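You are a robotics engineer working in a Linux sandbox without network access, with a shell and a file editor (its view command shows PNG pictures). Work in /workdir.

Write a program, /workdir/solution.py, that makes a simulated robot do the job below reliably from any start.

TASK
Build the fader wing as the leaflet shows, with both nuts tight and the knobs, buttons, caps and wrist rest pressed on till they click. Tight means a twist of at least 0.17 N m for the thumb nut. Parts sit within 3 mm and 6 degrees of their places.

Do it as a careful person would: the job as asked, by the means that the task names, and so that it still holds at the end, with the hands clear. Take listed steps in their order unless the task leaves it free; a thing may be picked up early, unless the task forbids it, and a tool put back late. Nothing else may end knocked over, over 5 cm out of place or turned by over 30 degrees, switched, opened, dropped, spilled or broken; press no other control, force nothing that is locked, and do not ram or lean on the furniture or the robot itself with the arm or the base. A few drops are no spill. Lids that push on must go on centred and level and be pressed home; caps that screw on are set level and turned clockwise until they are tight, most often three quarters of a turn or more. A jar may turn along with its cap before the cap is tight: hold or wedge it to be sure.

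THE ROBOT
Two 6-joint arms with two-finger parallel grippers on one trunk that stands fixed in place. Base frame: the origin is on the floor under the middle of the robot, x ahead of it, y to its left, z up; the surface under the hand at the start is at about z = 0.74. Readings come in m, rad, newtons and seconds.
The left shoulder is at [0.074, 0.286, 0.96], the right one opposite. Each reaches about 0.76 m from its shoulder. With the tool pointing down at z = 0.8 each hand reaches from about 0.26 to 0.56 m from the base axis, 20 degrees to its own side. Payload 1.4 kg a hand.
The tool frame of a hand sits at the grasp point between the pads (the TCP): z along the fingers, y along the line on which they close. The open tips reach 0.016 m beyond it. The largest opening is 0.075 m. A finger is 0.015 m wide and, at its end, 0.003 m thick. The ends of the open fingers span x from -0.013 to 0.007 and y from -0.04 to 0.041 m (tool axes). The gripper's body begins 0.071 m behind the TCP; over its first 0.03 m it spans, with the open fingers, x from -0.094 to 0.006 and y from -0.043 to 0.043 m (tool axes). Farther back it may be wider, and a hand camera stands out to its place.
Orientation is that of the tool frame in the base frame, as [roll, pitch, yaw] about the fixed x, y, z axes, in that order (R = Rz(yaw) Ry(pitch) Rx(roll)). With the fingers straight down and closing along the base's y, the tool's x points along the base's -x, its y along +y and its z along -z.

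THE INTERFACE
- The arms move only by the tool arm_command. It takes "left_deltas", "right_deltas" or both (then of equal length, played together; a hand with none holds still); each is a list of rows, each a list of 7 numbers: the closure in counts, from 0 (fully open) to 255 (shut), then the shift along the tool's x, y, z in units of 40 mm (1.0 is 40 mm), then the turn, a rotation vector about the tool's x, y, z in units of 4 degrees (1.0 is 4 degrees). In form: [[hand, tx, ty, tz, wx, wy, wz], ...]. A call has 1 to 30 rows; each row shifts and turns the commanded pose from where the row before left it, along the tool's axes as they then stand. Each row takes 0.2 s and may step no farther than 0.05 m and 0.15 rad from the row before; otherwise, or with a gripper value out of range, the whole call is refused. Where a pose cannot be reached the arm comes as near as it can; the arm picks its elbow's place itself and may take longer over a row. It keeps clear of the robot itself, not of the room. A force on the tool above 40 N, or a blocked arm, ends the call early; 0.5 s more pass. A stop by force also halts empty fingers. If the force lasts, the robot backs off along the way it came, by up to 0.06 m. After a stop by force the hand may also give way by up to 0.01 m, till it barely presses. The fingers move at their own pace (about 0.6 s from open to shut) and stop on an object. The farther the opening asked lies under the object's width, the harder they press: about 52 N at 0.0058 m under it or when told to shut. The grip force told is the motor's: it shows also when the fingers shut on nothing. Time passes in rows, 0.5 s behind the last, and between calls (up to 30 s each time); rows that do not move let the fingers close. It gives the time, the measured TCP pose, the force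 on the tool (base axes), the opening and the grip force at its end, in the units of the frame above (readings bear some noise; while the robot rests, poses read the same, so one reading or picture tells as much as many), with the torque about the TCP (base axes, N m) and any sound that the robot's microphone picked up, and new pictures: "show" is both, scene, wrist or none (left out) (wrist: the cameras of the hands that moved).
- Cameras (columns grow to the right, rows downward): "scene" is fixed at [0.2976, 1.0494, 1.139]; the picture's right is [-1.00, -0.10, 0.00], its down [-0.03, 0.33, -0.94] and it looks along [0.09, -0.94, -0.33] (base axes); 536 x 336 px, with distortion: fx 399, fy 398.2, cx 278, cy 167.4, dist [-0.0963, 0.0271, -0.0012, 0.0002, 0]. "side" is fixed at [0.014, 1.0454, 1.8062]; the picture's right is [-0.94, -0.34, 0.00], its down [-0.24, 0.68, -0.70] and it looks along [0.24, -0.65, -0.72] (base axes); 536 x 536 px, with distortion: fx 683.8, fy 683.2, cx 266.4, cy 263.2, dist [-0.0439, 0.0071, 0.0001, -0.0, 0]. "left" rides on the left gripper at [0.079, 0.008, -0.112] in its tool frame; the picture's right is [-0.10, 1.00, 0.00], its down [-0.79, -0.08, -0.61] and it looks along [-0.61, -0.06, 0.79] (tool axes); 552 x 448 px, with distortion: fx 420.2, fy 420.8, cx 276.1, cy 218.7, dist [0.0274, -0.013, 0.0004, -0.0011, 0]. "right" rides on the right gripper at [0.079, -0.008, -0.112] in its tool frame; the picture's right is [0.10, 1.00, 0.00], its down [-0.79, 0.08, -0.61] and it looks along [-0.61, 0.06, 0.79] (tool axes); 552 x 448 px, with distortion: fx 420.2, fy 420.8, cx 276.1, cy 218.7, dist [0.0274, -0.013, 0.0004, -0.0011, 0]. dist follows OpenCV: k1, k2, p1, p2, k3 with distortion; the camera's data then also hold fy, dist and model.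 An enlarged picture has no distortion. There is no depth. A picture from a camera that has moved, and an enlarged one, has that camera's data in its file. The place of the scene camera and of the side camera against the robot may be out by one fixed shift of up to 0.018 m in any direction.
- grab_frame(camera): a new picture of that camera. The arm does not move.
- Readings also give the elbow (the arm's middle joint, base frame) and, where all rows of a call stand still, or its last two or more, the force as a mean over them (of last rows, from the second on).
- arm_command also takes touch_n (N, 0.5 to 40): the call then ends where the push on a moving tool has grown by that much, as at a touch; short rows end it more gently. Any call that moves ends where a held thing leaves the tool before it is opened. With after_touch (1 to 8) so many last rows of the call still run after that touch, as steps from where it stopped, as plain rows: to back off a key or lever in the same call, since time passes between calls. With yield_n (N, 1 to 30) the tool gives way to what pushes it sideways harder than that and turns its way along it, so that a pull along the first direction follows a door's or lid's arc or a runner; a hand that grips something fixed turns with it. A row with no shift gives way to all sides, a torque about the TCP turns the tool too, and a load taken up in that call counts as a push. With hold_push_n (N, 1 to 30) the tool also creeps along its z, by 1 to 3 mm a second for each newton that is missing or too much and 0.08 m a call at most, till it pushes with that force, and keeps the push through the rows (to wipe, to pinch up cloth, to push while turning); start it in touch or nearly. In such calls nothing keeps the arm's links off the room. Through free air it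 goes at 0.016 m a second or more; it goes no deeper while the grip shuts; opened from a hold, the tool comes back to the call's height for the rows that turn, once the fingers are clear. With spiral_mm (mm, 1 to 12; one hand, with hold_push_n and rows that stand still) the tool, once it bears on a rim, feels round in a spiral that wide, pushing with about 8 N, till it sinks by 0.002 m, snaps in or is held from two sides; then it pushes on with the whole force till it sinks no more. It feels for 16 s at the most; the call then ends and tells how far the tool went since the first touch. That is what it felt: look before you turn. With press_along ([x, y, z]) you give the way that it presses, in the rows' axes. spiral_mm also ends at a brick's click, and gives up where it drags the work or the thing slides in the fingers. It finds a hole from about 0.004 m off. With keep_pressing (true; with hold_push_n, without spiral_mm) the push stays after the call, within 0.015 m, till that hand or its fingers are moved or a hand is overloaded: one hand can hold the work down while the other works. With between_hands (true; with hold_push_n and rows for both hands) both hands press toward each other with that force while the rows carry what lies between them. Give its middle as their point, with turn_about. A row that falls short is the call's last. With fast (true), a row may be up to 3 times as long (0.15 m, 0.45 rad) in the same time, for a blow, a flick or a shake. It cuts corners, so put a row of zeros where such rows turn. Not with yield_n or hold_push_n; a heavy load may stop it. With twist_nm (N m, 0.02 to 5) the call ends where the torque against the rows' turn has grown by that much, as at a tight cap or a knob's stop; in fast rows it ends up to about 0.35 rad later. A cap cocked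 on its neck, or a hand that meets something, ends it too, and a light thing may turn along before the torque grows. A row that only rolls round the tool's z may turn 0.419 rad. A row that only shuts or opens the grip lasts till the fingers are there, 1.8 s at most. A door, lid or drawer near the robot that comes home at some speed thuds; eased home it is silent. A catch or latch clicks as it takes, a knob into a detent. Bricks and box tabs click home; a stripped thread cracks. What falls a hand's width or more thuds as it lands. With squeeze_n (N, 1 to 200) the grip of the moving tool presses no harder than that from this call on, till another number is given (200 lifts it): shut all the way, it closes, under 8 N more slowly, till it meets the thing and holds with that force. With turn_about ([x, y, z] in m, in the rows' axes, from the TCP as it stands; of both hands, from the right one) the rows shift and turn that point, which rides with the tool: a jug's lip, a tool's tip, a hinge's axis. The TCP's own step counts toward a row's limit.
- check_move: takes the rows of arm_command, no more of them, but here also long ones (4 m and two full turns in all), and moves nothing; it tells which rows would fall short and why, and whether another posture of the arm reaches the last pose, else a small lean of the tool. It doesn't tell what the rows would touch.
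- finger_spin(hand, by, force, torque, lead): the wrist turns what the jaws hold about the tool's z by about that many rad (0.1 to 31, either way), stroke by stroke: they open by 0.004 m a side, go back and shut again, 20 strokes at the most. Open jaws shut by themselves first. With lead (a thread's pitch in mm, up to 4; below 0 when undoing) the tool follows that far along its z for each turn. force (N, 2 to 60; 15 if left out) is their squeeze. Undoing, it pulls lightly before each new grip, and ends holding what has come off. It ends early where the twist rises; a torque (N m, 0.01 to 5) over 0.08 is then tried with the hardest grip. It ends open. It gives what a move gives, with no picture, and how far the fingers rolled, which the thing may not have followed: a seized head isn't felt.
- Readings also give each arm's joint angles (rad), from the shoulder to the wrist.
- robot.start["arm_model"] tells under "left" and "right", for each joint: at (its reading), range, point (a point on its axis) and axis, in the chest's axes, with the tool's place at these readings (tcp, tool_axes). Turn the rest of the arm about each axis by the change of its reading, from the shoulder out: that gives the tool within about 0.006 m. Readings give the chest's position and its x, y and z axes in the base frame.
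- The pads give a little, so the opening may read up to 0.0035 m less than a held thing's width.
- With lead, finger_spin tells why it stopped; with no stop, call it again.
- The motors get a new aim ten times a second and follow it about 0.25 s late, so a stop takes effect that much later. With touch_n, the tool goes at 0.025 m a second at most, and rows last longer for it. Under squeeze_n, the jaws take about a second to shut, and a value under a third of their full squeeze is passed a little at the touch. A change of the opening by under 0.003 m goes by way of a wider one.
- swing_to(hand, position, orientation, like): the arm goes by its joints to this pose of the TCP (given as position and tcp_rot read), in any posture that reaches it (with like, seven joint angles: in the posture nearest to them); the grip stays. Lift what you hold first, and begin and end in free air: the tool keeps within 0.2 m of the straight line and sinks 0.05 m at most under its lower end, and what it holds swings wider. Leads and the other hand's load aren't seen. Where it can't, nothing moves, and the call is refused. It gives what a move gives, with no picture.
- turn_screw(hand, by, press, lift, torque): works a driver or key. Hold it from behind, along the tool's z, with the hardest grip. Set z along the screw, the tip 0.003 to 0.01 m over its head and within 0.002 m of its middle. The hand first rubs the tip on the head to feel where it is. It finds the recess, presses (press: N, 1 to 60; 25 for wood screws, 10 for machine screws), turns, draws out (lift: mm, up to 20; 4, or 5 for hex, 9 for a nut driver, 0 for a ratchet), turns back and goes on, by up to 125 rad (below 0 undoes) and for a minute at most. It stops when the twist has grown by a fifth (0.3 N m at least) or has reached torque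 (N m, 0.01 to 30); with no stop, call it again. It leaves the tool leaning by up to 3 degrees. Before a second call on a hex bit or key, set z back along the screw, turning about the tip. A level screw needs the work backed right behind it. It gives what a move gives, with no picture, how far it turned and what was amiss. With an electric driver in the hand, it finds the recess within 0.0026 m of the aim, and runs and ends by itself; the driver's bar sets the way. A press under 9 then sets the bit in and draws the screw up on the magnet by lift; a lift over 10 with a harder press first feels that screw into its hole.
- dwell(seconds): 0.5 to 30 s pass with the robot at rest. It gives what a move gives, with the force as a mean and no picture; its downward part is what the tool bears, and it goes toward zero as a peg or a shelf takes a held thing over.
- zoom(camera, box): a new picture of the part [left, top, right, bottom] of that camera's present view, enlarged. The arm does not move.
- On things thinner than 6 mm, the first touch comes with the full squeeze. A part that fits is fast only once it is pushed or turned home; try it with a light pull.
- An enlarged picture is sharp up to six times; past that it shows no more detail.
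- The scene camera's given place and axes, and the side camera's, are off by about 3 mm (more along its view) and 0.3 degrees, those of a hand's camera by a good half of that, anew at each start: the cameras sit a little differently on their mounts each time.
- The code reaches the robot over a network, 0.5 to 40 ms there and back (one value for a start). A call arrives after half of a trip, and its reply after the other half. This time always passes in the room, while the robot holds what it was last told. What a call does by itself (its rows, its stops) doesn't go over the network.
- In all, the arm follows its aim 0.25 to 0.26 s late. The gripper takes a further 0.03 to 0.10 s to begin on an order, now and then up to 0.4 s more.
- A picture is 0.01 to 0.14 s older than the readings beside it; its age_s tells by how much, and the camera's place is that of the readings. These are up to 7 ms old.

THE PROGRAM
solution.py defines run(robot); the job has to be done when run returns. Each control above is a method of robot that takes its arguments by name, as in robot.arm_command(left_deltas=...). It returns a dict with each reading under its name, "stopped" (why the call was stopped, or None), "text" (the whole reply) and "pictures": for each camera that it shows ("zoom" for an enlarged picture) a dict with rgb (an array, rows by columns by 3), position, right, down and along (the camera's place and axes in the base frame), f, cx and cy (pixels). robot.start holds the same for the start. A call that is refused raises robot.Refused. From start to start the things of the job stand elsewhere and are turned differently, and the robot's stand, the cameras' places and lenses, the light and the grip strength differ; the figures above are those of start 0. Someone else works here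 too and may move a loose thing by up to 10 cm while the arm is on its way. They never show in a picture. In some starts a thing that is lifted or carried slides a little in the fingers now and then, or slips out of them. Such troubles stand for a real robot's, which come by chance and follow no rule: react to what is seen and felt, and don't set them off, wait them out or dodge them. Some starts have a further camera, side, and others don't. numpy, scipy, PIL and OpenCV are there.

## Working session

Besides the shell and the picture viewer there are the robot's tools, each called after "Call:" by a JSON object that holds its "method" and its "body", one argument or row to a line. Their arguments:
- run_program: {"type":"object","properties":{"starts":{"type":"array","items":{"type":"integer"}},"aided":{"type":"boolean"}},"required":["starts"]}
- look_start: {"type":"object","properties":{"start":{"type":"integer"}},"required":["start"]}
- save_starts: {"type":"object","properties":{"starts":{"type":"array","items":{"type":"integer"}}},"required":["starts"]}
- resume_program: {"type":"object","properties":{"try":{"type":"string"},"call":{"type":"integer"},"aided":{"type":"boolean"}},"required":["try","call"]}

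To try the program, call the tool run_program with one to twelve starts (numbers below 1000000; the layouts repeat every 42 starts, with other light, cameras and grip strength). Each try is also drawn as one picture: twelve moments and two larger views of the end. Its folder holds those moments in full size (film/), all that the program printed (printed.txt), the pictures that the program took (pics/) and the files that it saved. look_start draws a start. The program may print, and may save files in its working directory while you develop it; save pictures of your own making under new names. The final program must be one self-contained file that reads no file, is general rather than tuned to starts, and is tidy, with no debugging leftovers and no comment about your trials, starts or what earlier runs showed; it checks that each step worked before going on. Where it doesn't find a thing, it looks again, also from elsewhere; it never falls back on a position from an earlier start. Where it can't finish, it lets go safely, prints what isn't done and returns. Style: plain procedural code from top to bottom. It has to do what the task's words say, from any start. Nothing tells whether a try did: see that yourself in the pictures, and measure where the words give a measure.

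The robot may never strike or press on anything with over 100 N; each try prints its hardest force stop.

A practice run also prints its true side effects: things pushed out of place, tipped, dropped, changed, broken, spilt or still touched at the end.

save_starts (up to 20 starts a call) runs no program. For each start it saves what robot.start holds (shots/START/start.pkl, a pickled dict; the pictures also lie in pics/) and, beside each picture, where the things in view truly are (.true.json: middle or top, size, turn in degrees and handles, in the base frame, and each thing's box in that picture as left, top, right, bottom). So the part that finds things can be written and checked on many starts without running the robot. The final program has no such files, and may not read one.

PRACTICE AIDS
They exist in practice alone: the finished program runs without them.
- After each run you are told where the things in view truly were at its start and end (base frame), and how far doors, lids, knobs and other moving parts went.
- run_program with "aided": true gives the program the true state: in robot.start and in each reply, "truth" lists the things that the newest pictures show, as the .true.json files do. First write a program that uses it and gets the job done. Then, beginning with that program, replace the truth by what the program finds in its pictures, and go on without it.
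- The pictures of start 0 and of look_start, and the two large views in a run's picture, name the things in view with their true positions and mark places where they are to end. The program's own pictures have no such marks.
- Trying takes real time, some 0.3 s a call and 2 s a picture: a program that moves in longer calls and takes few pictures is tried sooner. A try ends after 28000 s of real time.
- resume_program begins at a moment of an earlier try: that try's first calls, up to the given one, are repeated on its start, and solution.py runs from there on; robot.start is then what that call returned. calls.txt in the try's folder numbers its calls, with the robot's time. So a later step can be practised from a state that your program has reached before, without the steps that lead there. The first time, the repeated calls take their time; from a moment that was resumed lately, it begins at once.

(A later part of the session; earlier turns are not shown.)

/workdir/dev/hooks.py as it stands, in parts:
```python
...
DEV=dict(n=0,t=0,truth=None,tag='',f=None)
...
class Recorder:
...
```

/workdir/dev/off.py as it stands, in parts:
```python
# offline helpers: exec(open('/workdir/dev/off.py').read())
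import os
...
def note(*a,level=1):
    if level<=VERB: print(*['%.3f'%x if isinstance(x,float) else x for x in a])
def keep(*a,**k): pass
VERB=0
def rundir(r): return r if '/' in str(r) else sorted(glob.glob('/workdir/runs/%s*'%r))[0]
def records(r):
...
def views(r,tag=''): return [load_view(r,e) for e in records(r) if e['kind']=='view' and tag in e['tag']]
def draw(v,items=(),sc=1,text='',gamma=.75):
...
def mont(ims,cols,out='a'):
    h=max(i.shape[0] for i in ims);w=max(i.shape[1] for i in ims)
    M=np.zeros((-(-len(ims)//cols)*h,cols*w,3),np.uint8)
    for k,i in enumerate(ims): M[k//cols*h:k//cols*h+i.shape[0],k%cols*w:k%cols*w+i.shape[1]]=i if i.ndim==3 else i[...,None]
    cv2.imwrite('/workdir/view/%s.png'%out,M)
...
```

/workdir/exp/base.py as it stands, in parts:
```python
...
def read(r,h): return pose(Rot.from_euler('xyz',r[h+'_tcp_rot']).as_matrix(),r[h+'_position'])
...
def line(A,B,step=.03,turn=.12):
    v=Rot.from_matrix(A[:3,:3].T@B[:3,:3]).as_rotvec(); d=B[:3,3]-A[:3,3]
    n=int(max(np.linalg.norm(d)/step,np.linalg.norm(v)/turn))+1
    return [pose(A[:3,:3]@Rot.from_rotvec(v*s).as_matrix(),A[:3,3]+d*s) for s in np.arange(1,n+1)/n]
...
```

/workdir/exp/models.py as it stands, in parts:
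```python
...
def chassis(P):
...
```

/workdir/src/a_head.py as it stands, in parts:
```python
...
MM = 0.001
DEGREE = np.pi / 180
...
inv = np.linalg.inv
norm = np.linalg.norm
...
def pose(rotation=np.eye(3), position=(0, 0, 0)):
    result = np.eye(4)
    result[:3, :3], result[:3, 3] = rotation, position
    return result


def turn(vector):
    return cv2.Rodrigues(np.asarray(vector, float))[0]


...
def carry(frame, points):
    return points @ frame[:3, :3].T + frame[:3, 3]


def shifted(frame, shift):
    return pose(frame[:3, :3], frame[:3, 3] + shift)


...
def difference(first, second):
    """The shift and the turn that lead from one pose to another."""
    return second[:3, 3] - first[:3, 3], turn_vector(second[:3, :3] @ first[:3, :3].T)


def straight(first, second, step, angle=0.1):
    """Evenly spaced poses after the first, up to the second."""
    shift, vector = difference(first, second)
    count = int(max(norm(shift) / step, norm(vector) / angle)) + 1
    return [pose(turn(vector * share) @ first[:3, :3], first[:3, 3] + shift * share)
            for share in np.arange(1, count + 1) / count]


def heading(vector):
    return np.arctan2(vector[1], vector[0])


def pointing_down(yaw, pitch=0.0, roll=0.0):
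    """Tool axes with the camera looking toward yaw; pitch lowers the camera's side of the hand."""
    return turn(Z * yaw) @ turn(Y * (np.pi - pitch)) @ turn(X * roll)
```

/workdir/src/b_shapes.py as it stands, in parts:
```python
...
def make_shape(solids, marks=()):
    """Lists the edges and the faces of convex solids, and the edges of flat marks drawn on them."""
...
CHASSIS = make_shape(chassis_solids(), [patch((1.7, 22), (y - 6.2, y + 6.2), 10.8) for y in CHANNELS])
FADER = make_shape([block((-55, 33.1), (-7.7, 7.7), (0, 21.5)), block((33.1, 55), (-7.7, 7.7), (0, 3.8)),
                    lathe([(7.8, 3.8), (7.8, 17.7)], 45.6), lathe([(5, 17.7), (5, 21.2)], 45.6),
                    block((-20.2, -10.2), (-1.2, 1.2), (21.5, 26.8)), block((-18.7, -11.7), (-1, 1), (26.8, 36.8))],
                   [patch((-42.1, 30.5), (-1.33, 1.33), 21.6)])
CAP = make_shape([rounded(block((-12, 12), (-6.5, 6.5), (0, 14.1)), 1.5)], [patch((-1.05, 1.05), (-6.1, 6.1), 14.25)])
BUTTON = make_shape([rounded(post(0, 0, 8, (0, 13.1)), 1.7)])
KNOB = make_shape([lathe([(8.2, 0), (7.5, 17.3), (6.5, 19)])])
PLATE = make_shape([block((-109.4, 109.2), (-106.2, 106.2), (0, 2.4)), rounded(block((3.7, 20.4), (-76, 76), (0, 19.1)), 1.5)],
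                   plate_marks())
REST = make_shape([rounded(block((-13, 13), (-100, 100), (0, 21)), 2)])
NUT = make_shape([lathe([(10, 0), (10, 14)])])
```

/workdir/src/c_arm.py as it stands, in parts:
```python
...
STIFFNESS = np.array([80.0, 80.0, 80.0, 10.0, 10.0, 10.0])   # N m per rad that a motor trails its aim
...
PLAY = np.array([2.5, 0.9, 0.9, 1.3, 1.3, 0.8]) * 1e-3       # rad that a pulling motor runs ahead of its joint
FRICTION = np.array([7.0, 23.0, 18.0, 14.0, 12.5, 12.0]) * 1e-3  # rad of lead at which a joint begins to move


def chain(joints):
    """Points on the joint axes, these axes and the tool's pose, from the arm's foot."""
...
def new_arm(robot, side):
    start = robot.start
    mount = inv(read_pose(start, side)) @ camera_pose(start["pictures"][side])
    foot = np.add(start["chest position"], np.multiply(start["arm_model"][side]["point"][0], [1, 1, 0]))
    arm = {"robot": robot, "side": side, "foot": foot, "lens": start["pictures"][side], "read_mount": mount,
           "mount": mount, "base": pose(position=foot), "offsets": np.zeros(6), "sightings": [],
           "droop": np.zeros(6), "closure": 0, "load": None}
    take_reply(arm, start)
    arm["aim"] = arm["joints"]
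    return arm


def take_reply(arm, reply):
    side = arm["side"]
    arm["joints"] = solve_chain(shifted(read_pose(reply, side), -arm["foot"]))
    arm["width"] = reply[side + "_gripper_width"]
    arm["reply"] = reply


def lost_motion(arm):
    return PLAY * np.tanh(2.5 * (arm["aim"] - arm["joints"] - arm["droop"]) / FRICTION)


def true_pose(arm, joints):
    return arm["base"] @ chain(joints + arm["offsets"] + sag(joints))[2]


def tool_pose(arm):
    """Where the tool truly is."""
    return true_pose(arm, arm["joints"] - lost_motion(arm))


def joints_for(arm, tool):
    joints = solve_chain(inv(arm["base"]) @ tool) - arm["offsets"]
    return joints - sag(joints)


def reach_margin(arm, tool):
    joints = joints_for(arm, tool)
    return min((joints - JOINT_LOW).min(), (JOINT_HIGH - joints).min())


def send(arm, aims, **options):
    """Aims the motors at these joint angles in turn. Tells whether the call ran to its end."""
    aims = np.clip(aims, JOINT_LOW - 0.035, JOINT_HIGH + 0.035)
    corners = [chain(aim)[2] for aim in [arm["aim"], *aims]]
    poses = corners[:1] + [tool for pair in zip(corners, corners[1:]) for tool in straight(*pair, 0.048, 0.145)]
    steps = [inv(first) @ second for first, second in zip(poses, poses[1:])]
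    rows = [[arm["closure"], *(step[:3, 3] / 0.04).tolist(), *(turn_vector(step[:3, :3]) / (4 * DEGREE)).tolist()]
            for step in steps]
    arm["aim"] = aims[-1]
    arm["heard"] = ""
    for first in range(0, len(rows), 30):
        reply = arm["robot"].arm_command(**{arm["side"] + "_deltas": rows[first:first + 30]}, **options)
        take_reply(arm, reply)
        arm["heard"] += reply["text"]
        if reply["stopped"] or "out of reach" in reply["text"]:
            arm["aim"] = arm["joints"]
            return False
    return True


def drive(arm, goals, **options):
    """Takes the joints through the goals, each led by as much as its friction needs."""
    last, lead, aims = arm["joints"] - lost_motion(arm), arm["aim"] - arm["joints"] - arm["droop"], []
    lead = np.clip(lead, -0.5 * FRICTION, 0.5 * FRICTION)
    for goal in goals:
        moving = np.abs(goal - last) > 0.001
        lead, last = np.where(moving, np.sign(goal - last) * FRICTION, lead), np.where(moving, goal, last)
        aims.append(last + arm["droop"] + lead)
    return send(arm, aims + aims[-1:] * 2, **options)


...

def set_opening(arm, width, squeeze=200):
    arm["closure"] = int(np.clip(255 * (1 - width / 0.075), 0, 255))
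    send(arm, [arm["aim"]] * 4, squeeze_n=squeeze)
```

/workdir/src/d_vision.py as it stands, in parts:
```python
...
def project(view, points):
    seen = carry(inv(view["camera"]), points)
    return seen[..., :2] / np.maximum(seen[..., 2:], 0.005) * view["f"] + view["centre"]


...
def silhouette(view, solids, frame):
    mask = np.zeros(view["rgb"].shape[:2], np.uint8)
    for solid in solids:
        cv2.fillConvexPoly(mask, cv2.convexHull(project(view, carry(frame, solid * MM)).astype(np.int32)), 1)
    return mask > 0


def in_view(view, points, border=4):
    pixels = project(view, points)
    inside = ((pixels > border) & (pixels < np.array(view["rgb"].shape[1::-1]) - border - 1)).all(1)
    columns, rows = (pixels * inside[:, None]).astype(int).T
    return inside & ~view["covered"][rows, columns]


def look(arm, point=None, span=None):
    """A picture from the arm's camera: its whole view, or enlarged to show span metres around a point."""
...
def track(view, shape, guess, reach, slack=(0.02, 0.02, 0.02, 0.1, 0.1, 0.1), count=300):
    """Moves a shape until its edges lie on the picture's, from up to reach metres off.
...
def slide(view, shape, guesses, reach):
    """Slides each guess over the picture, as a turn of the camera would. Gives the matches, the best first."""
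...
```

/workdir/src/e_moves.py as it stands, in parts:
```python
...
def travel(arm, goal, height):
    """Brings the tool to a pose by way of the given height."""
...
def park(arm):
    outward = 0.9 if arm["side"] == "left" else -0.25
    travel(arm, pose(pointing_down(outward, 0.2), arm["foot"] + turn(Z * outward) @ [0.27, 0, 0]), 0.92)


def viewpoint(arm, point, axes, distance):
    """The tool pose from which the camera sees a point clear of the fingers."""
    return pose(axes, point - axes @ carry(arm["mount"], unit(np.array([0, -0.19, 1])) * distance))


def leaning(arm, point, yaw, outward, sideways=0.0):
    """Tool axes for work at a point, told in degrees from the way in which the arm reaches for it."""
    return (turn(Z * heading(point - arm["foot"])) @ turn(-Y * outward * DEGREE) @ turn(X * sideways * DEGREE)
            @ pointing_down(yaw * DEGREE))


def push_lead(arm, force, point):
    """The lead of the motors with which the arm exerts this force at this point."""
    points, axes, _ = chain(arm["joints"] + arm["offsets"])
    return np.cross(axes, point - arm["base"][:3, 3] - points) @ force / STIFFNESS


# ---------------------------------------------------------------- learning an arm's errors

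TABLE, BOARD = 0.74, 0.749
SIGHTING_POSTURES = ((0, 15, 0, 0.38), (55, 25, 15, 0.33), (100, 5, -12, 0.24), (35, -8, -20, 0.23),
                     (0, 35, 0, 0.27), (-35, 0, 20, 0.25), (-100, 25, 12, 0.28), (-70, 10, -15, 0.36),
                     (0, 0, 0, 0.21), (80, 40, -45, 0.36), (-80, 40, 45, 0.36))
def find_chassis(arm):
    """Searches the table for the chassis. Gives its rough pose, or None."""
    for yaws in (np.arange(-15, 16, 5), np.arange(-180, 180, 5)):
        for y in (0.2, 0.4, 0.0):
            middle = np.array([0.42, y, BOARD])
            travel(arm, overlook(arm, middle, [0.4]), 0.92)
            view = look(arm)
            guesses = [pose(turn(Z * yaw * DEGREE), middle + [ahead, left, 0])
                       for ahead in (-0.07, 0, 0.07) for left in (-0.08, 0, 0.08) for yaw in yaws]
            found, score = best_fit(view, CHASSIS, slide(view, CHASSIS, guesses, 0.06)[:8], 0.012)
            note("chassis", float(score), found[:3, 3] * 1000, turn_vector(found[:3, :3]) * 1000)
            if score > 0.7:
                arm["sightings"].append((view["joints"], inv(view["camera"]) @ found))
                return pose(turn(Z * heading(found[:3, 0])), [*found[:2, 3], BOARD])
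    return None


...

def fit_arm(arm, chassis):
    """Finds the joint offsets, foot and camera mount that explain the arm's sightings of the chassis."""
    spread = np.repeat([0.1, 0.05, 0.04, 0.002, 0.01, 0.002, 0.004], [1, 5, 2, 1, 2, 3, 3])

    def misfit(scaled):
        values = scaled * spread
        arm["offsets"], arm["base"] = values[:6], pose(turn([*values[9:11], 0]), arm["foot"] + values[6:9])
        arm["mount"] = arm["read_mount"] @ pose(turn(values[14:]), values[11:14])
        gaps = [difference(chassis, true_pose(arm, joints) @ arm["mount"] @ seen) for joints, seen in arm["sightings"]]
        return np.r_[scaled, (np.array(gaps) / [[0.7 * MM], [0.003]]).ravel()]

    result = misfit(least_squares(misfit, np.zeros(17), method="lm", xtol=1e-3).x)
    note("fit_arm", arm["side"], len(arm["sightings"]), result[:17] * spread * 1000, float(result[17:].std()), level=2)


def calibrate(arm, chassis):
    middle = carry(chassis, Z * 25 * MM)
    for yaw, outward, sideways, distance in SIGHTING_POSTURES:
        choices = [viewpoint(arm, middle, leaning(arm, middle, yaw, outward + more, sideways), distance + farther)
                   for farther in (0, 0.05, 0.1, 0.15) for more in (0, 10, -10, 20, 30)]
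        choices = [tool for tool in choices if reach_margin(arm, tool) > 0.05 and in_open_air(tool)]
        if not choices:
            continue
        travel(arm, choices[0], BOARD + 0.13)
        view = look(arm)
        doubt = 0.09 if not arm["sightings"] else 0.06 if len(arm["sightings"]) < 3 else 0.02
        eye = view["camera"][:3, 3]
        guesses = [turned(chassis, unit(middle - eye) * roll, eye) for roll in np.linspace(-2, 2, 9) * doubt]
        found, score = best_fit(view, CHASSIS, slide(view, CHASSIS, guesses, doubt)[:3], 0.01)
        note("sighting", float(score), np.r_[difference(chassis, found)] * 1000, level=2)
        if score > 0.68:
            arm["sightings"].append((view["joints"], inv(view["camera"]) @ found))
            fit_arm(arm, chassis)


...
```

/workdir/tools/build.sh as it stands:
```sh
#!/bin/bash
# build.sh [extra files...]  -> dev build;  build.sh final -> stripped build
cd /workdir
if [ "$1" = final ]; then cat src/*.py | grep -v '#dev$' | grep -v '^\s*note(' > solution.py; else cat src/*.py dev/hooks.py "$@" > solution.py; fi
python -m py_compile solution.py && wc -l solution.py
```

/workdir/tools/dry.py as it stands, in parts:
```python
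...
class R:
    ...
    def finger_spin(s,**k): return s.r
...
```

```bash
cd /workdir; for r in runs/015*; do echo $r; grep -v '\.\. ' $r/log.txt | grep -v "text" | cut -c1-200 | head -6; grep sighting $r/log.txt | awk '{printf "%s ",$4}'; echo; grep 'fit_arm left' $r/log.txt | tail -1 | tr -s ' '; grep 'fit_arm right' $r/log.txt | tail -1| tr -s ' '; done; tail -2 runs/015_start0/log.txt
```

```text
runs/015_start0
[3] chassis 0.837 [370.4 174.7 744.7] [-19.6  91.2  24.1]
[15] world [14.8  8.2  0.   0.   0.  23.3]
[74] !! check_move {'left hand would fall short': "row 2, 4 (row 2: the arm would meet the robot's body; short by 0.008 m and 0.052 rad; no clear posture reaches the last pose from here)"}
0.849 0.909 0.864 0.860 0.810 0.902 0.860 0.785 0.869 0.869 0.763 0.872 0.830 0.819 0.785 
 .. [15] fit_arm left 7 [ 16.9 -11.6 -5.1 -51.2 -13.8 20.9 -34.4 -13.5 -0.8 2.7 -14.6 0.1 -0.9 -0.3 0.2 0.1 0.2] 0.523
 .. [52] fit_arm right 9 [ 35.1 -19.4 3. 34.7 49.8 20.6 36. 1.7 -1.6 -5.9 -9.5 -1.7 -0.7 0.7 -2. 0.8 1.9] 0.694
runs/015_start11
[3] chassis 0.816 [433.8 172.4 748.6] [-36.7  22.5   3. ]
[27] world [1.9 2.9 0.  0.  0.  2.6]
[90] !! check_move {'left hand would fall short': "row 2, 4 (row 2: the arm would meet the robot's body; short by 0.008 m and 0.052 rad; no clear posture reaches the last pose from here)"}
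0.817 0.831 0.855 0.927 0.833 0.867 0.863 0.842 0.899 0.838 0.812 0.821 0.781 0.882 0.853 0.771 0.852 0.822 0.820 0.808 0.768 
 .. [27] fit_arm left 12 [ -9.2 -17.3 0.2 -18.5 -35.7 -16.1 -8.1 -10.5 -1. -1.4 -6.2 0.1 -0.2 1.9 0.6 1.7 1.1] 0.706
 .. [64] fit_arm right 10 [ 3.3 -22.8 -4.3 29.3 6. -34.7 8.7 4.4 -1.3 -8. -5. 0.4 -0.1 0.9 -0.9 0.4 -0.3] 0.725
runs/015_start16
[3] chassis 0.801 [435.7 133.7 736.3] [ 16.2  11.2 -17.6]
[27] world [ -5.7 -10.1   0.    0.    0.  -17.5]
[90] !! check_move {'left hand would fall short': "row 2, 4 (row 2: the arm would meet the robot's body; short by 0.009 m and 0.07 rad; no clear posture reaches the last pose from here)"}
0.797 0.766 0.759 0.820 0.808 0.787 0.826 0.804 0.833 0.798 0.749 0.763 0.758 0.779 0.815 0.755 0.778 0.752 0.812 0.784 0.717 
 .. [27] fit_arm left 12 [-14.1 -15.6 1.4 6.4 29.8 -15.1 1.4 13.8 -2. 4.6 -12. 1.5 -0.2 0.2 -2.7 -0. -1. ] 0.757
 .. [67] fit_arm right 10 [-13.9 -15.2 0.8 -13.5 19.2 -14.6 -14.4 -1.5 0.1 -5. -12.6 0.3 0.3 -0.6 -4.9 1.7 1. ] 0.628
runs/015_start18
[3] chassis 0.792 [373.4 172.4 743.5] [-27.4 101.8  70.5]
[15] world [17.6 26.9  0.   0.   0.  69.3]
[75] !! check_move {'left hand would fall short': "row 2, 4 (row 2: the arm would meet the robot's body; short by 0.008 m and 0.052 rad; no clear posture reaches the last pose from here)"}
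0.770 0.842 0.793 0.815 0.806 0.843 0.607 0.395 0.745 0.783 0.754 0.810 0.730 0.802 0.707 
 .. [15] fit_arm left 7 [ 62.5 -11.8 -10.3 -31.9 -17.6 78.2 -34.2 -34.6 0.6 2. -6.4 2.2 0.1 -2.7 -3.5 1.7 0.6] 0.612
 .. [54] fit_arm right 7 [ 76.1 -25.2 2.7 -39.9 26.9 4.1 44.7 7.4 0.4 -1.2 -5.5 1. -0. 0.4 -2.4 3.2 1.9] 0.694
runs/015_start2
[3] chassis 0.809 [366.9 168.8 747.1] [-35.5 117.4  36.6]
[15] world [23.1 11.2  0.   0.   0.  34.6]
[75] !! check_move {'left hand would fall short': "row 2, 4 (row 2: the arm would meet the robot's body; short by 0.01 m and 0.07 rad; no clear posture reaches the last pose from here)"}
0.733 0.748 0.735 0.798 0.794 0.804 0.786 0.780 0.796 0.764 0.743 0.817 0.703 0.807 0.724 
 .. [15] fit_arm left 7 [ 19.6 -17.9 -9.2 -71.7 -31.8 24.9 -46.2 -22.4 -0.2 -5.3 -7.9 -0.3 0.4 -0.2 -1.6 -1.3 -0.6] 0.509
 .. [51] fit_arm right 9 [ 20.9 -4. -9.4 -8.3 -43.4 -5.6 37.5 -4.6 0.2 -8. -20.3 0.7 -1.2 -1.5 -4.3 1.5 0.7] 0.594
runs/015_start4
[3] chassis 0.868 [443.4 179.7 740.4] [ 13.6 -26.5 -47.1]
[27] world [-10.5 -21.4   0.    0.    0.  -47.3]
[88] !! check_move {'left hand would fall short': "row 2, 4 (row 2: the arm would meet the robot's body; short by 0.008 m and 0.052 rad; no clear posture reaches the last pose from here)"}
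0.803 0.773 0.759 0.797 0.816 0.750 0.752 0.812 0.791 0.780 0.810 0.841 0.817 0.911 0.859 0.783 0.861 0.843 0.824 0.855 0.803 
 .. [27] fit_arm left 12 [-42.6 -13.5 3.1 11.5 23.2 -52.5 13.9 21.1 -0.4 4.6 -9. 0.7 1.4 0.8 1. 1.3 0.2] 0.714
 .. [64] fit_arm right 10 [-47.8 -13.2 -7. -19.3 5.4 -30.6 -37.1 -1.5 0. -1.7 -12.1 -0.4 -1.1 3.7 -2.6 0.2 0.1] 0.684
runs/015_start5
[3] chassis 0.854 [443.2 281.7 739.8] [ 24.5 -51.5 -25.2]
[27] world [ -8.5 -13.5   0.    0.    0.  -25.9]
[83] !! check_move {'left hand would fall short': "row 2, 4 (row 2: the arm would meet the robot's body; short by 0.009 m and 0.07 rad; no clear posture reaches the last pose from here)"}
0.826 0.850 0.893 0.916 0.833 0.899 0.854 0.843 0.894 0.852 0.837 0.781 0.721 0.808 0.760 0.735 0.801 0.770 0.777 
 .. [27] fit_arm left 12 [-26.2 -7.1 3.5 22. 15.7 -34. 11.7 15.2 -1.1 -4.8 -13.9 -1.3 0. -1.6 -3.5 1. 1.3] 1.417
 .. [61] fit_arm right 8 [-19. -17.4 -14.1 -46.1 10.5 14.1 -33.3 -5.4 -0. -6.7 -7.3 -0.1 0.8 3.7 -2.3 0.8 0.7] 0.825
runs/015_start6
[3] chassis 0.881 [443.4 277.3 740.2] [ -1.5 -37.  -21. ]
[27] world [ -3.4  -9.5   0.    0.    0.  -20.9]
[83] !! check_move {'left hand would fall short': "row 2, 4 (row 2: the arm would meet the robot's body; short by 0.007 m and 0.052 rad; no clear posture reaches the last pose from here)"}
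0.821 0.824 0.848 0.905 0.846 0.876 0.829 0.819 0.865 0.832 0.837 0.827 0.784 0.901 0.796 0.791 0.898 0.789 0.796 
 .. [27] fit_arm left 12 [-27.2 -10.5 5.6 0.7 -6.6 -38.1 6.8 6.7 -0.1 -1.2 -10.8 0.1 0.2 -1.8 -1.1 3.4 2.2] 1.387
 .. [62] fit_arm right 8 [ 7. -5.3 -0.5 10.4 56.2 -97.9 -10. 1.2 -0.4 -7.9 -19.3 -0.5 1.2 4. -4.8 1.5 0.6] 0.673
[74] !! check_move {'left hand would fall short': "row 2, 4 (row 2: the arm would meet the robot's body; short by 0.008 m and 0.052 rad; no clear posture reaches the last pose from here)"}
[74] {'stopped': None, 'text': "left hand would fall short: row 2, 4 (row 2: the arm would meet the robot's body; short by 0.008 m and 0.052 rad; no clear posture reaches the last pose from here)", 'left hand would fall short': "row 2, 4 (row 2: the arm would meet the robot's body; short by 0.008 m and 0.052 rad; no clear posture reaches the last pose from here)", 'truth': [{'name': 'fader wing chassis', 'centre': [0.39, 0.18, 0.775], 'size': [0.238, 0.25, 0.052], 'yaw': -90.0, 'tilt': 0, 'foot_top_z': [0.749, 0.801]}, {'name': 'face plate', 'centre': [0.425, 0.45, 0.758], 'size': [0.212, 0.219, 0.019], 'yaw': -90.0, 'tilt': 0, 'foot_top_z': [0.749, 0.768]}, {'name': 'motor fader', 'centre': [0.475, 0.005, 0.768], 'size': [0.016, 0.11, 0.037], 'yaw': -88.0, 'tilt': 0, 'foot_top_z': [0.749, 0.786]}, {'name': 'motor fader', 'centre': [0.465, -0.279, 0.759], 'size': [0.016, 0.11, 0.037], 'yaw': 
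```

```bash
cd /workdir && cat >> dev/off.py <<'E'
def worldof(r): return [e for e in records(r) if e['kind']=='world'][0]
R15=['015_start%d'%k for k in(0,2,4,5,6,11,16,18)]
E
sed -i "s|sorted(glob.glob('/workdir/runs/%s\*'%r))\[0\]|sorted(glob.glob('/workdir/runs/%s*'%r))[0]|" dev/off.py
cat > /tmp/p.py <<'E'
exec(open('/workdir/dev/off.py').read())
ims=[]
for r in R15:
    C=worldof(r)['C']; xs=np.arange(.36,-.3,-.0016); ys=np.arange(.48,-.62,-.0016)
    G=carry(C,np.stack([*np.meshgrid(xs,ys,indexing='ij'),np.zeros((len(xs),len(ys)))],-1)); out=np.zeros(G.shape,np.uint8); best=np.full(G.shape[:2],9.)
    for v in views(r,'survey'):
        px=project(v,G).astype(np.float32); ok=in_view(v,G.reshape(-1,3)).reshape(G.shape[:2]); d=norm(px-v['centre'],axis=2)/400
        im=cv2.remap(cv2.GaussianBlur(v['rgb'],(0,0),.7),px,None,cv2.INTER_LINEAR); m=ok&(d<best); out[m]=im[m]; best[m]=d[m]
    out=out[:,:,::-1].copy()
    for x in(-.17,.17):
        for y in(-.4,.4): cv2.drawMarker(out,(int((.48-y)/.0016),int((.36-x)/.0016)),(0,0,255),0,8)
    cv2.putText(out,r,(3,13),0,.45,(0,255,255)); ims.append(out)
mont(ims,2)
E
python /tmp/p.py
```

```text
(no output)
```

View /workdir/view/a.png

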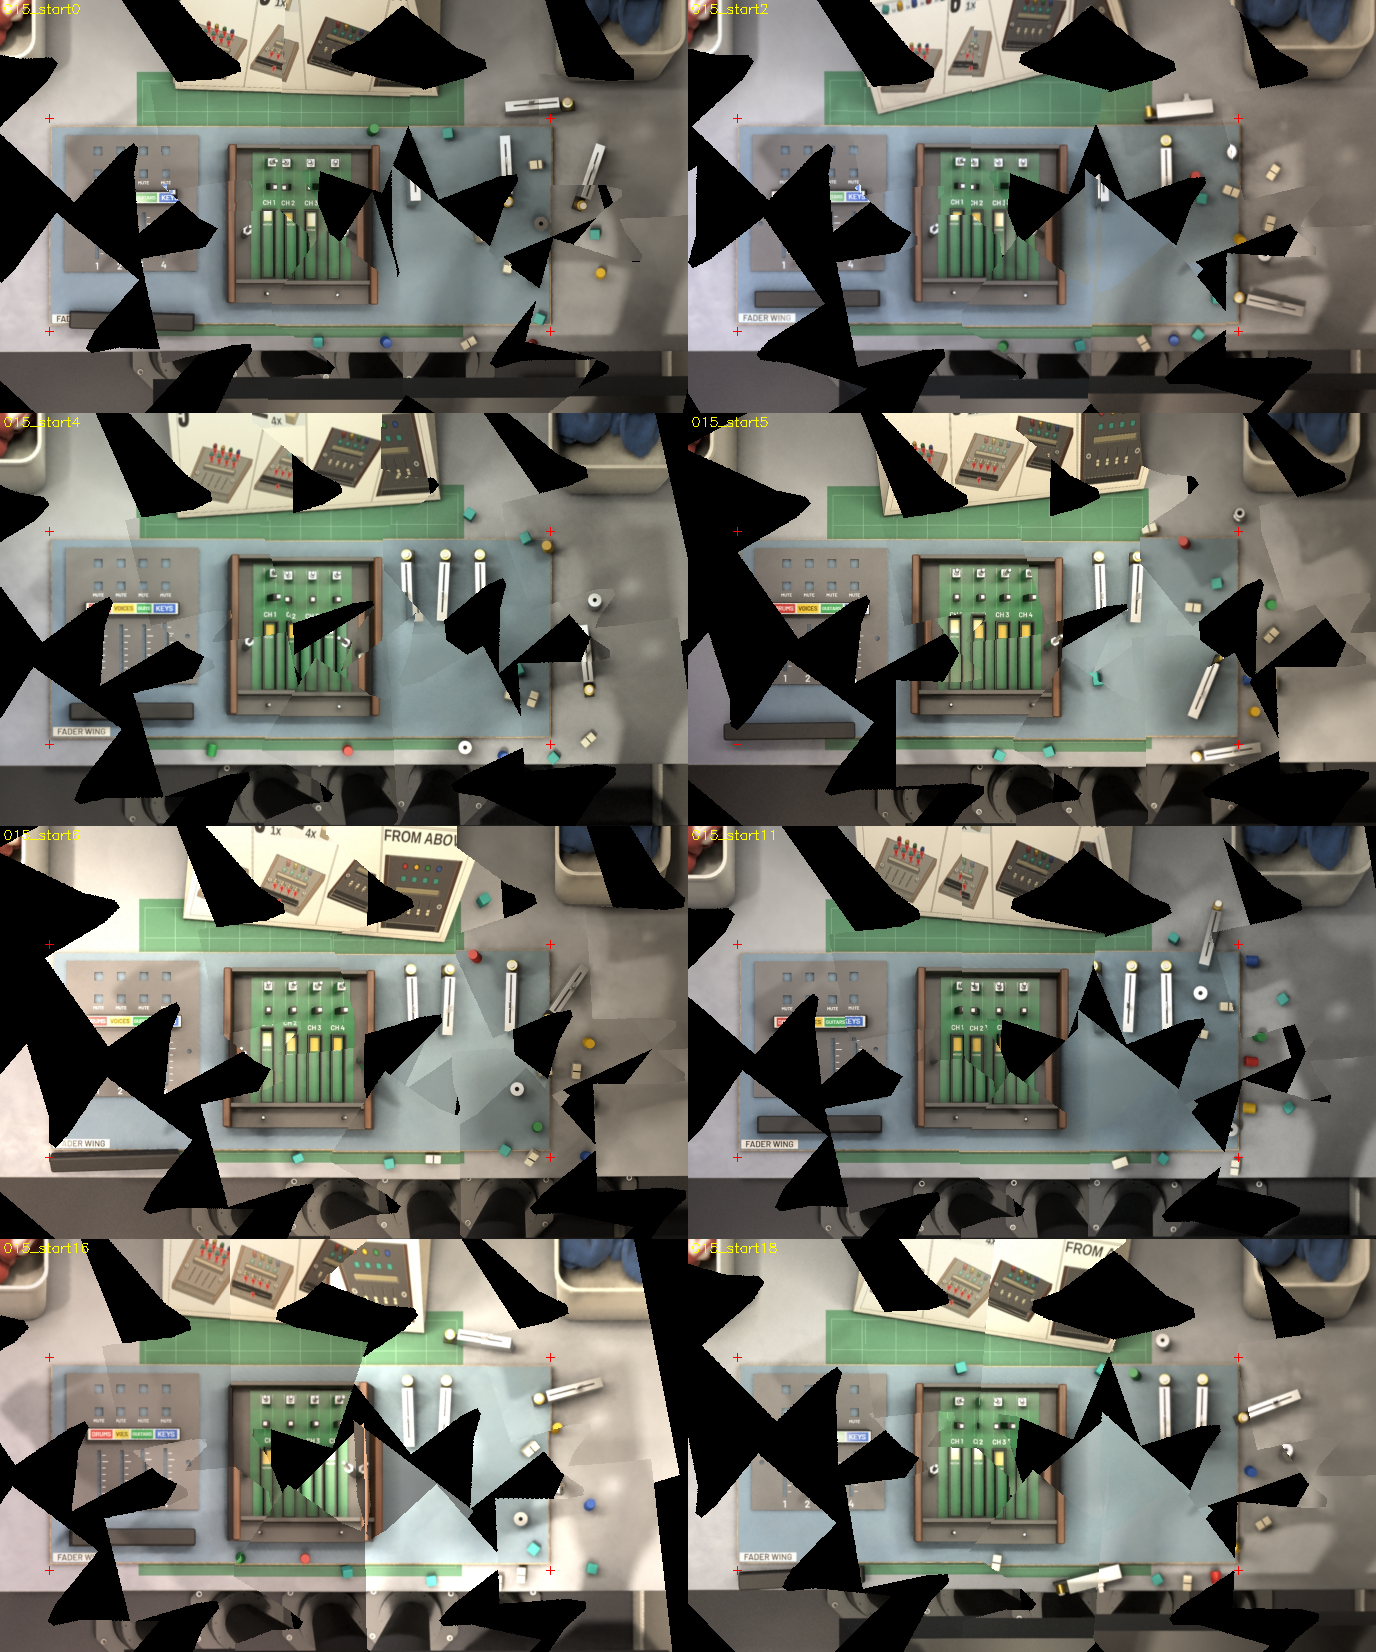

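```bash
cd /workdir
cat > /tmp/p.py <<'E'
exec(open('/workdir/dev/off.py').read())
ims=[]
for r in ['015_start%d'%k for k in(2,5,6,11,16,18)]:
    V=[v for v in views(r,'zoom') if 'motor' not in v['tag']]
    ims+=[draw(v,sc=.33,gamma=1)[:,16:-16] for v in V[:9]]
mont(ims,9)
E
python /tmp/p.py
```

```text
(no output)
```

View /workdir/view/a.png

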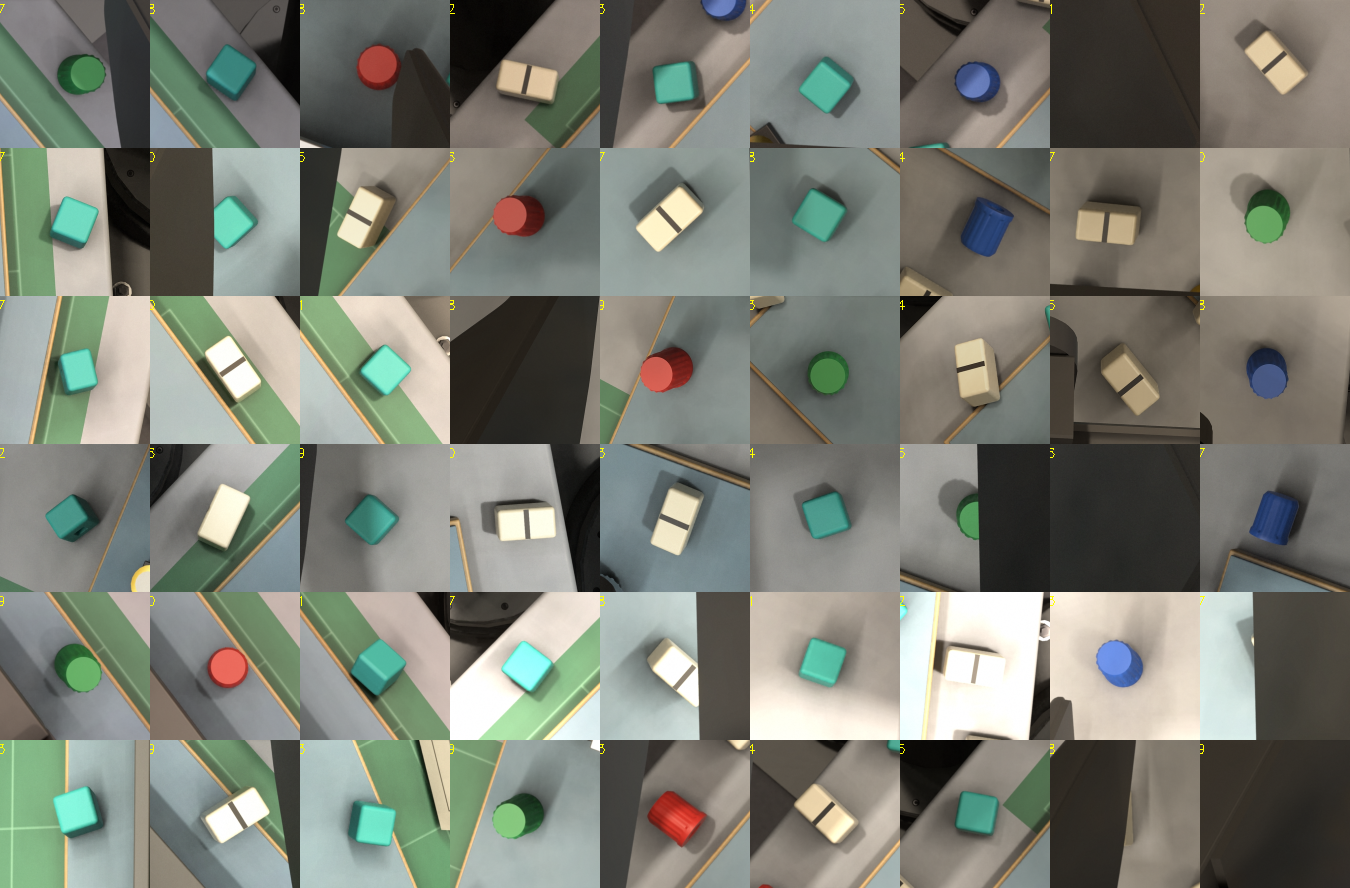

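```bash
cd /workdir && python - <<'E'
s=open('src/c_arm.py').read()
s=s.replace('"droop": np.zeros(6), "closure": 0, "load": None}','"droop": np.zeros(6), "friction": FRICTION, "wrist_lead": RUN_UP * FRICTION, "closure": 0, "heard": ""}')
s=s.replace('''at which a joint begins to move
''','''at which a joint begins to move
RUN_UP = np.array([0, 0, 0, -1, 1, 1])                       # the ways in which the wrist comes up to a fine aim
''')
s=s.replace('''    arm["heard"] = ""
''','')
i=s.index('def drive');j=s.index('def set_opening')
s=s[:i]+'''def present(arm):
    return arm["joints"] - lost_motion(arm)


def drive(arm, goals, free=True):
    """Takes the joints through the goals, each led by as much as its friction needs.

    In free air the miss at the end teaches the arm its droop and friction.
    """
    last, ways, aims = present(arm), np.zeros(6), []
    for goal in goals:
        moving = np.abs(goal - last) > 0.001
        ways, last = np.where(moving, np.sign(goal - last), ways), np.where(moving, goal, last)
        aims.append(last + arm["droop"] + ways * arm["friction"])
    sliding = ways * (last - [present(arm), *goals][-4:][0]) > FRICTION
    done = send(arm, aims + aims[-1:] * 2)
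    if done and free:
        miss = sliding * np.clip(last - present(arm), -FRICTION, FRICTION)
        arm["droop"] = np.clip(arm["droop"] + 0.25 * miss, -1.5 * FRICTION, 1.5 * FRICTION)
        arm["friction"] = np.clip(arm["friction"] + 0.15 * miss * ways, 0.5 * FRICTION, 1.6 * FRICTION)
        note("drive", miss * 1000, arm["droop"] * 1000, arm["friction"] * 1000, level=2)
    return done


def glide(arm, goal, step=0.008, free=True):
    """Moves the tool on a straight line."""
    return drive(arm, [joints_for(arm, tool) for tool in straight(tool_pose(arm), goal, step, 0.06)], free)


def joint_rates(arm, point):
    """For each joint, how a point that rides on the tool shifts and turns with it."""
    points, axes, _ = chain(arm["joints"] + arm["offsets"])
    return np.c_[np.cross(axes, point - carry(arm["base"], points)), axes]


def aim_wrist(arm, point, shift, yaw):
    """Shifts a point sideways and turns it by the wrist alone, which repeats well after a run-up."""
    goal = present(arm)
    goal[3:] += np.linalg.solve(joint_rates(arm, point)[3:, [0, 1, 5]].T, [*shift[:2], yaw])
    last = goal + np.where(RUN_UP, arm["wrist_lead"], arm["droop"])
    if send(arm, [last - back * RUN_UP * FRICTION for back in (3.2, 3.2, 1.3, 0.65, 0, 0, 0)]):
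        miss = np.clip(goal - present(arm), -0.006, 0.006)
        arm["wrist_lead"] = RUN_UP * np.clip(RUN_UP * (arm["wrist_lead"] + 0.6 * miss), -0.5 * FRICTION, 2.5 * FRICTION)
        note("wrist", miss * 1000, arm["wrist_lead"] * 1000, level=2)


def nod(arm, point, rise):
    """Raises or lowers a point by the shoulder alone, so that it keeps to an arc however the joint sticks."""
    change = rise / joint_rates(arm, point)[1, 2]
    leads = np.sign(change) * arm["friction"][1] + np.linspace(0, change, int(abs(change) / 0.004) + 2)
    send(arm, [present(arm) + arm["droop"] + np.eye(6)[1] * lead for lead in [*leads, leads[-1]]])


def line_up(arm, held, goal, gaps, tolerance, turn_tolerance):
    """Holds a frame that rides on the tool so high over a goal that it will come down on it along the shoulder's arc."""
    urge = 0.0
    for _ in range(14):
        now = tool_pose(arm) @ held
        shift, vector = difference(now, goal)
        arc = joint_rates(arm, now[:3, 3])[1]
        miss = shift - arc[:3] * shift[2] / arc[2] * (gaps[0] > 0)
        note("line_up", miss * 1000, "gap", float(-shift[2] * 1000), vector * 1000, level=2)
        if not gaps[0] < -shift[2] < gaps[1]:
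            rise = np.mean(gaps) + shift[2]
            nod(arm, now[:3, 3], rise + np.sign(rise) * urge)
            urge = min(urge + MM, 4 * MM) if abs((tool_pose(arm) @ held - now)[2, 3]) < 0.5 * MM else 0.0
        elif norm(miss[:2]) > tolerance or abs(vector[2]) > turn_tolerance:
            aim_wrist(arm, now[:3, 3], miss, vector[2])
            tolerance *= 1.08
        else:
            return True
    return False


def press(arm, goal, point, force, shake=1.0):
    """Pulls the tool to a pose and presses a point of it down there, shaking the joints free of their friction."""
    aim = joints_for(arm, goal) + arm["droop"] - force * joint_rates(arm, point)[:, 2] / STIFFNESS
    phases = np.arange(12)[:, None] * [1.05, 1.57, 1.57, 1.05, 1.05, 0.7] + [1.57, 0, 3.14, 0, 4.71, 0.5]
    sway = np.sin(phases) * np.linspace(1, 0.5, 12)[:, None] * FRICTION * [shake, 0.5, 0.5, shake, shake, shake]
    return send(arm, [(arm["aim"] + aim) / 2, *(aim + sway), aim, aim])


'''+s[j:]
s=s.replace('''    send(arm, [arm["aim"]] * 4, squeeze_n=squeeze)''','''    send(arm, [present(arm) + arm["droop"]] * 3, squeeze_n=squeeze)''')
open('src/c_arm.py','w').write(s)

s=open('src/e_moves.py').read()
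i=s.index('def push_lead');j=s.index('# ---------------------------------------------------------------- learning')
s=s[:i]+s[j:]
i=s.index('def fit_arm');j=s.index('def calibrate')
s=s[:i]+'''def fit_arm(arm, chassis, leeway):
    """Finds the joint offsets, foot and camera mount that explain the arm's sightings of the chassis.

    Gives the pose of the chassis, which may be out by leeway metres.
    """
    spread = np.repeat([0.015, 0.05, 0.01, 0.002, 0.01, 0.002, 0.004, leeway, 2 * leeway], [1, 5, 2, 1, 2, 3, 3, 2, 1])

    def adopt(values):
        arm["offsets"], arm["base"] = values[:6], pose(turn([*values[9:11], 0]), arm["foot"] + values[6:9])
        arm["mount"] = arm["read_mount"] @ pose(turn(values[14:17]), values[11:14])
        return chassis @ pose(turn(Z * values[19]), [*values[17:19], 0])

    def misfit(scaled):
        place = adopt(scaled * spread)
        gaps = [difference(place, true_pose(arm, joints) @ arm["mount"] @ seen) for joints, seen in arm["sightings"]]
        return np.r_[scaled, 1.5 * np.arcsinh(np.array(gaps) / [[MM], [0.0045]]).ravel()]

    result = least_squares(misfit, np.zeros(20), method="lm", xtol=1e-3)
    note("fit_arm", arm["side"], len(arm["sightings"]), result.x * spread * 1000, float(result.fun[20:].std()), level=2)
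    return adopt(result.x * spread)


'''+s[j:]
s=s.replace('''def calibrate(arm, chassis):
    middle = carry(chassis, Z * 25 * MM)
    for yaw, outward, sideways, distance in SIGHTING_POSTURES:
''','''def calibrate(arm, chassis, leeway):
    """Looks at the chassis from many postures and fits the arm to what it sees."""
    for yaw, outward, sideways, distance in SIGHTING_POSTURES:
        middle = carry(chassis, Z * 25 * MM)
''').replace('''            fit_arm(arm, chassis)
''','''            chassis = fit_arm(arm, chassis, leeway)
    return chassis
''').replace('return pose(turn(Z * heading(found[:3, 0])), [*found[:2, 3], BOARD])','return fit_arm(arm, pose(turn(Z * heading(found[:3, 0])), [*found[:2, 3], BOARD]), 0.05)')
open('src/e_moves.py','w').write(s)
E
cat > dev/x0.py <<'E'
def setup(robot):
    robot=Recorder(robot); L,R=(new_arm(robot,s) for s in('left','right'))
    park(R); DEV['tag']='cal'; C=calibrate(L,find_chassis(L),.05)
    T0=robot.start['truth']; Ct=pose(position=[*[t for t in T0 if 'chassis' in t['name']][0]['centre'][:2],.749]); DEV['W']=C@inv(Ct); DEV['T0']=T0
    note('world',np.r_[difference(Ct,C)]*1000); keep('world',C=C,W=DEV['W'],truth=T0)
    return robot,L,R,C
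def tpose(t): return DEV['W']@pose(turn(Z*(t['yaw']+90)*DEGREE),[*t['centre'][:2],t['foot_top_z'][0]])
def st(arm,tag,ref=None):
    r=arm['reply'];s=arm['side']
    note(tag,np.r_[difference(ref,tool_pose(arm))]*1000 if ref is not None else '','F',r[s+'_ft_force'],'M',r[s+'_moment'],'w',arm['width']*1000,r[s+'_grip_force'])
E
cat > dev/x3.py <<'E'
def near(arm,name,k=0): return tpose(sorted([t for t in DEV['T0'] if name in t['name'] and t['tilt']<3],key=lambda t:abs(norm(np.array(t['centre'])[:2]-arm['foot'][:2])-.33))[k])
def grip(point,spin,pitch):
    A=pointing_down(spin*DEGREE,pitch*DEGREE); return pose(A,(np.array(point)-A@[1,0,11])*MM)
def pick(arm,name,P,shape,G,span,sym=1,w=.04,reach=.012):
    P=max((P@pose(turn(Z*k*2*np.pi/sym)) for k in range(sym)),key=lambda P:-abs(joints_for(arm,P@G)[5]))
    set_opening(arm,.06); note('== margin',name,reach_margin(arm,shifted(P@G,Z*.04)))
    travel(arm,shifted(P@G,Z*.04),.86); DEV['tag']='pre '+name
    v=look(arm,carry(P,Z*.01),span); P2,s=track(v,shape,slide(v,shape,[P],reach)[0],.002,(.003,.003,.0001,.001,.001,.05)); 
    e=v['camera'][:3,3]; P2=pose(turn(Z*heading(P2[:3,0])),e+(P2[:3,3]-e)*(P[2,3]-e[2])/(P2[2,3]-e[2]))
    if span>.1: P2,s=track(v,shape,P2,.002,count=1000)
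    note('seen',float(s),np.r_[difference(P,P2)]*1000); P=P2
    set_opening(arm,w); glide(arm,shifted(P@G,Z*.001)); line_up(arm,np.eye(4),P@G,(-.0012,.0012),.001,.03); st(arm,'at',P@G); set_opening(arm,0); st(arm,'gripped',P@G)
    H=inv(tool_pose(arm))@P; H[1,3]=inv(G)[1,3]; DEV['tag']='shut '+name; look(arm,carry(P,Z*.01),span)
    glide(arm,shifted(P@G,Z*.04)); DEV['tag']='held '+name; st(arm,'lifted',shifted(P@G,Z*.04))
    v=look(arm,carry(tool_pose(arm)@H,Z*.01),span); P2,s=track(v,shape,v['tool']@H,.002,(.002,.001,.002 if span>.1 else .0001,.02,.02,.02)); note('held',float(s),np.r_[difference(H,inv(v['tool'])@P2)]*1000)
    return inv(v['tool'])@P2
def sight(arm,name,shape,H,S,seat,span):
    DEV['tag']='hover '+name; C=S['C']
    v=look(arm,(tool_pose(arm)@H)[:3,3],span); P2,s=track(v,shape,v['tool']@H,.001,(.001,.001,.001,.01,.01,.01) if span>.11 else(.001,.001,.0001,.003,.003,.01),count=1000); H=inv(v['tool'])@P2
    v['covered']|=silhouette(v,shape['solids'],P2); C2,s2=track(v,S['shape'],C,.003,count=1000)
    note('  sight',float(s),float(s2),np.r_[difference(C,C2)]*1000,'rel',np.r_[difference(C2@seat,P2)]*1000)
    if s2>.65 and name!='plate': S['C']=C2
    return H
def put(arm,name,shape,H,S,seat,mouth,clear,span,forces,tol=(.0005,.02),opening=.03):
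    seat=pose(position=np.array(seat)*MM)
    travel(arm,shifted(S['C']@seat@inv(H),Z*clear),.87); H=sight(arm,name,shape,H,S,seat,span)
    glide(arm,shifted(S['C']@seat@inv(H),Z*(mouth+.004))); H=sight(arm,name,shape,H,S,seat,span)
    line_up(arm,H,shifted(S['C']@seat,Z*mouth),(.0008,.0035),*tol); H=sight(arm,name,shape,H,S,seat,span)
    line_up(arm,H,shifted(S['C']@seat,Z*mouth),(.0004,.004),*tol)
    T=S['C']@seat@inv(H); p=(S['C']@seat)[:3,3]
    nod(arm,p,p[2]+mouth-.003-(tool_pose(arm)@H)[2,3]); st(arm,'  in',T)
    glide(arm,T,.003,False); st(arm,'  down',T)
    for F in forces: press(arm,T,carry(T,np.array([.001,0,.011])),F); st(arm,'  F%d'%F,T)
    H=sight(arm,name,shape,H,S,seat,span)
    if name=='nut':
        for k in range(3):
            r=arm['robot'].finger_spin(hand='left',by=25,force=30,torque=.22,lead=1); take_reply(arm,r); note(r['text'][:400].replace('\n','|')); st(arm,'spun',T); DEV['tag']='spun'; look(arm,p,.06)
        arm['aim']=arm['joints']
    set_opening(arm,opening); glide(arm,shifted(tool_pose(arm),Z*.03),free=False); set_opening(arm,.07); DEV['tag']='put '+name; look(arm,p,span*.7)
    return T,p
def run(robot):
    robot,arm,R,C=setup(robot); S=dict(C=C,shape=CHASSIS); six=[t for t in DEV['T0'] if 'rest' in t['name']][0]['tilt']>3; FF=(5,10,16,22,28,34,0)
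    for k,y in enumerate((-54,18)):
        H=pick(arm,'fader',near(arm,'motor',k),FADER,grip((-5,0,14.5),0,15),.12)
        put(arm,'fader',FADER,H,S,(-30.6,y,10.7),.0055,.032,.13,(3,8,0),(.0004,.005),.022)
    H=pick(arm,'plate',near(arm,'plate'),PLATE,grip((12,0,11.5),90,0),.2)
    put(arm,'plate',PLATE,H,S,(15,0,33.3),.0187,.04,.2,(3,8,0),(.0006,.006))
    S['shape']=make_shape(CHASSIS['solids']+[x+[15,0,33.3] for x in PLATE['solids']],[x+[15,0,33.3] for x in PLATE['marks']])
    if six:
        H=pick(arm,'nut',C@pose(position=(-.061,-.345,0)),NUT,grip((0,0,9),0,0),.05,24)
        put(arm,'nut',NUT,H,S,(-20,90,46),.006,.02,.1,(2,5,2),opening=.04)
    H=pick(arm,'button',near(arm,'button'),BUTTON,grip((0,0,9),0,0),.05,4)
    put(arm,'button',BUTTON,H,S,(63,54,37),.006,.02,.1,FF)
    H=pick(arm,'knob',near(arm,'green'),KNOB,grip((0,0,12),0,0),.05,24)
    put(arm,'knob',KNOB,H,S,(99,-18,36.5),.0118,.025,.1,FF)
    H=pick(arm,'cap',near(arm,'cap'),CAP,grip((0,0,9.5),0,0),.05,2)
    put(arm,'cap',CAP,H,S,(-45.8,18,37.5),.010,.025,.1,FF)
    if not six:
        H=pick(arm,'rest',near(arm,'rest'),REST,grip((0,0,17),-90,0),.2,2,.05)
        T,p=put(arm,'rest',REST,H,S,(-111.2,0,20.3),.0101,.03,.2,FF,(.0006,.008),.04)
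        set_opening(arm,.01)
        for F in FF: press(arm,shifted(T,Z*.009),p,F); st(arm,'  top F%d'%F,T)
        glide(arm,shifted(T,Z*.05))
    set_opening(arm,.07); DEV['tag']='end'
    for yaw in(0,60): travel(arm,viewpoint(arm,C[:3,3]+Z*.03,leaning(arm,C[:3,3],yaw,20),.28),.88); look(arm,C[:3,3]+Z*.03,.16)
E
tools/build.sh dev/x0.py dev/x3.py
```

```text
771 solution.py
```

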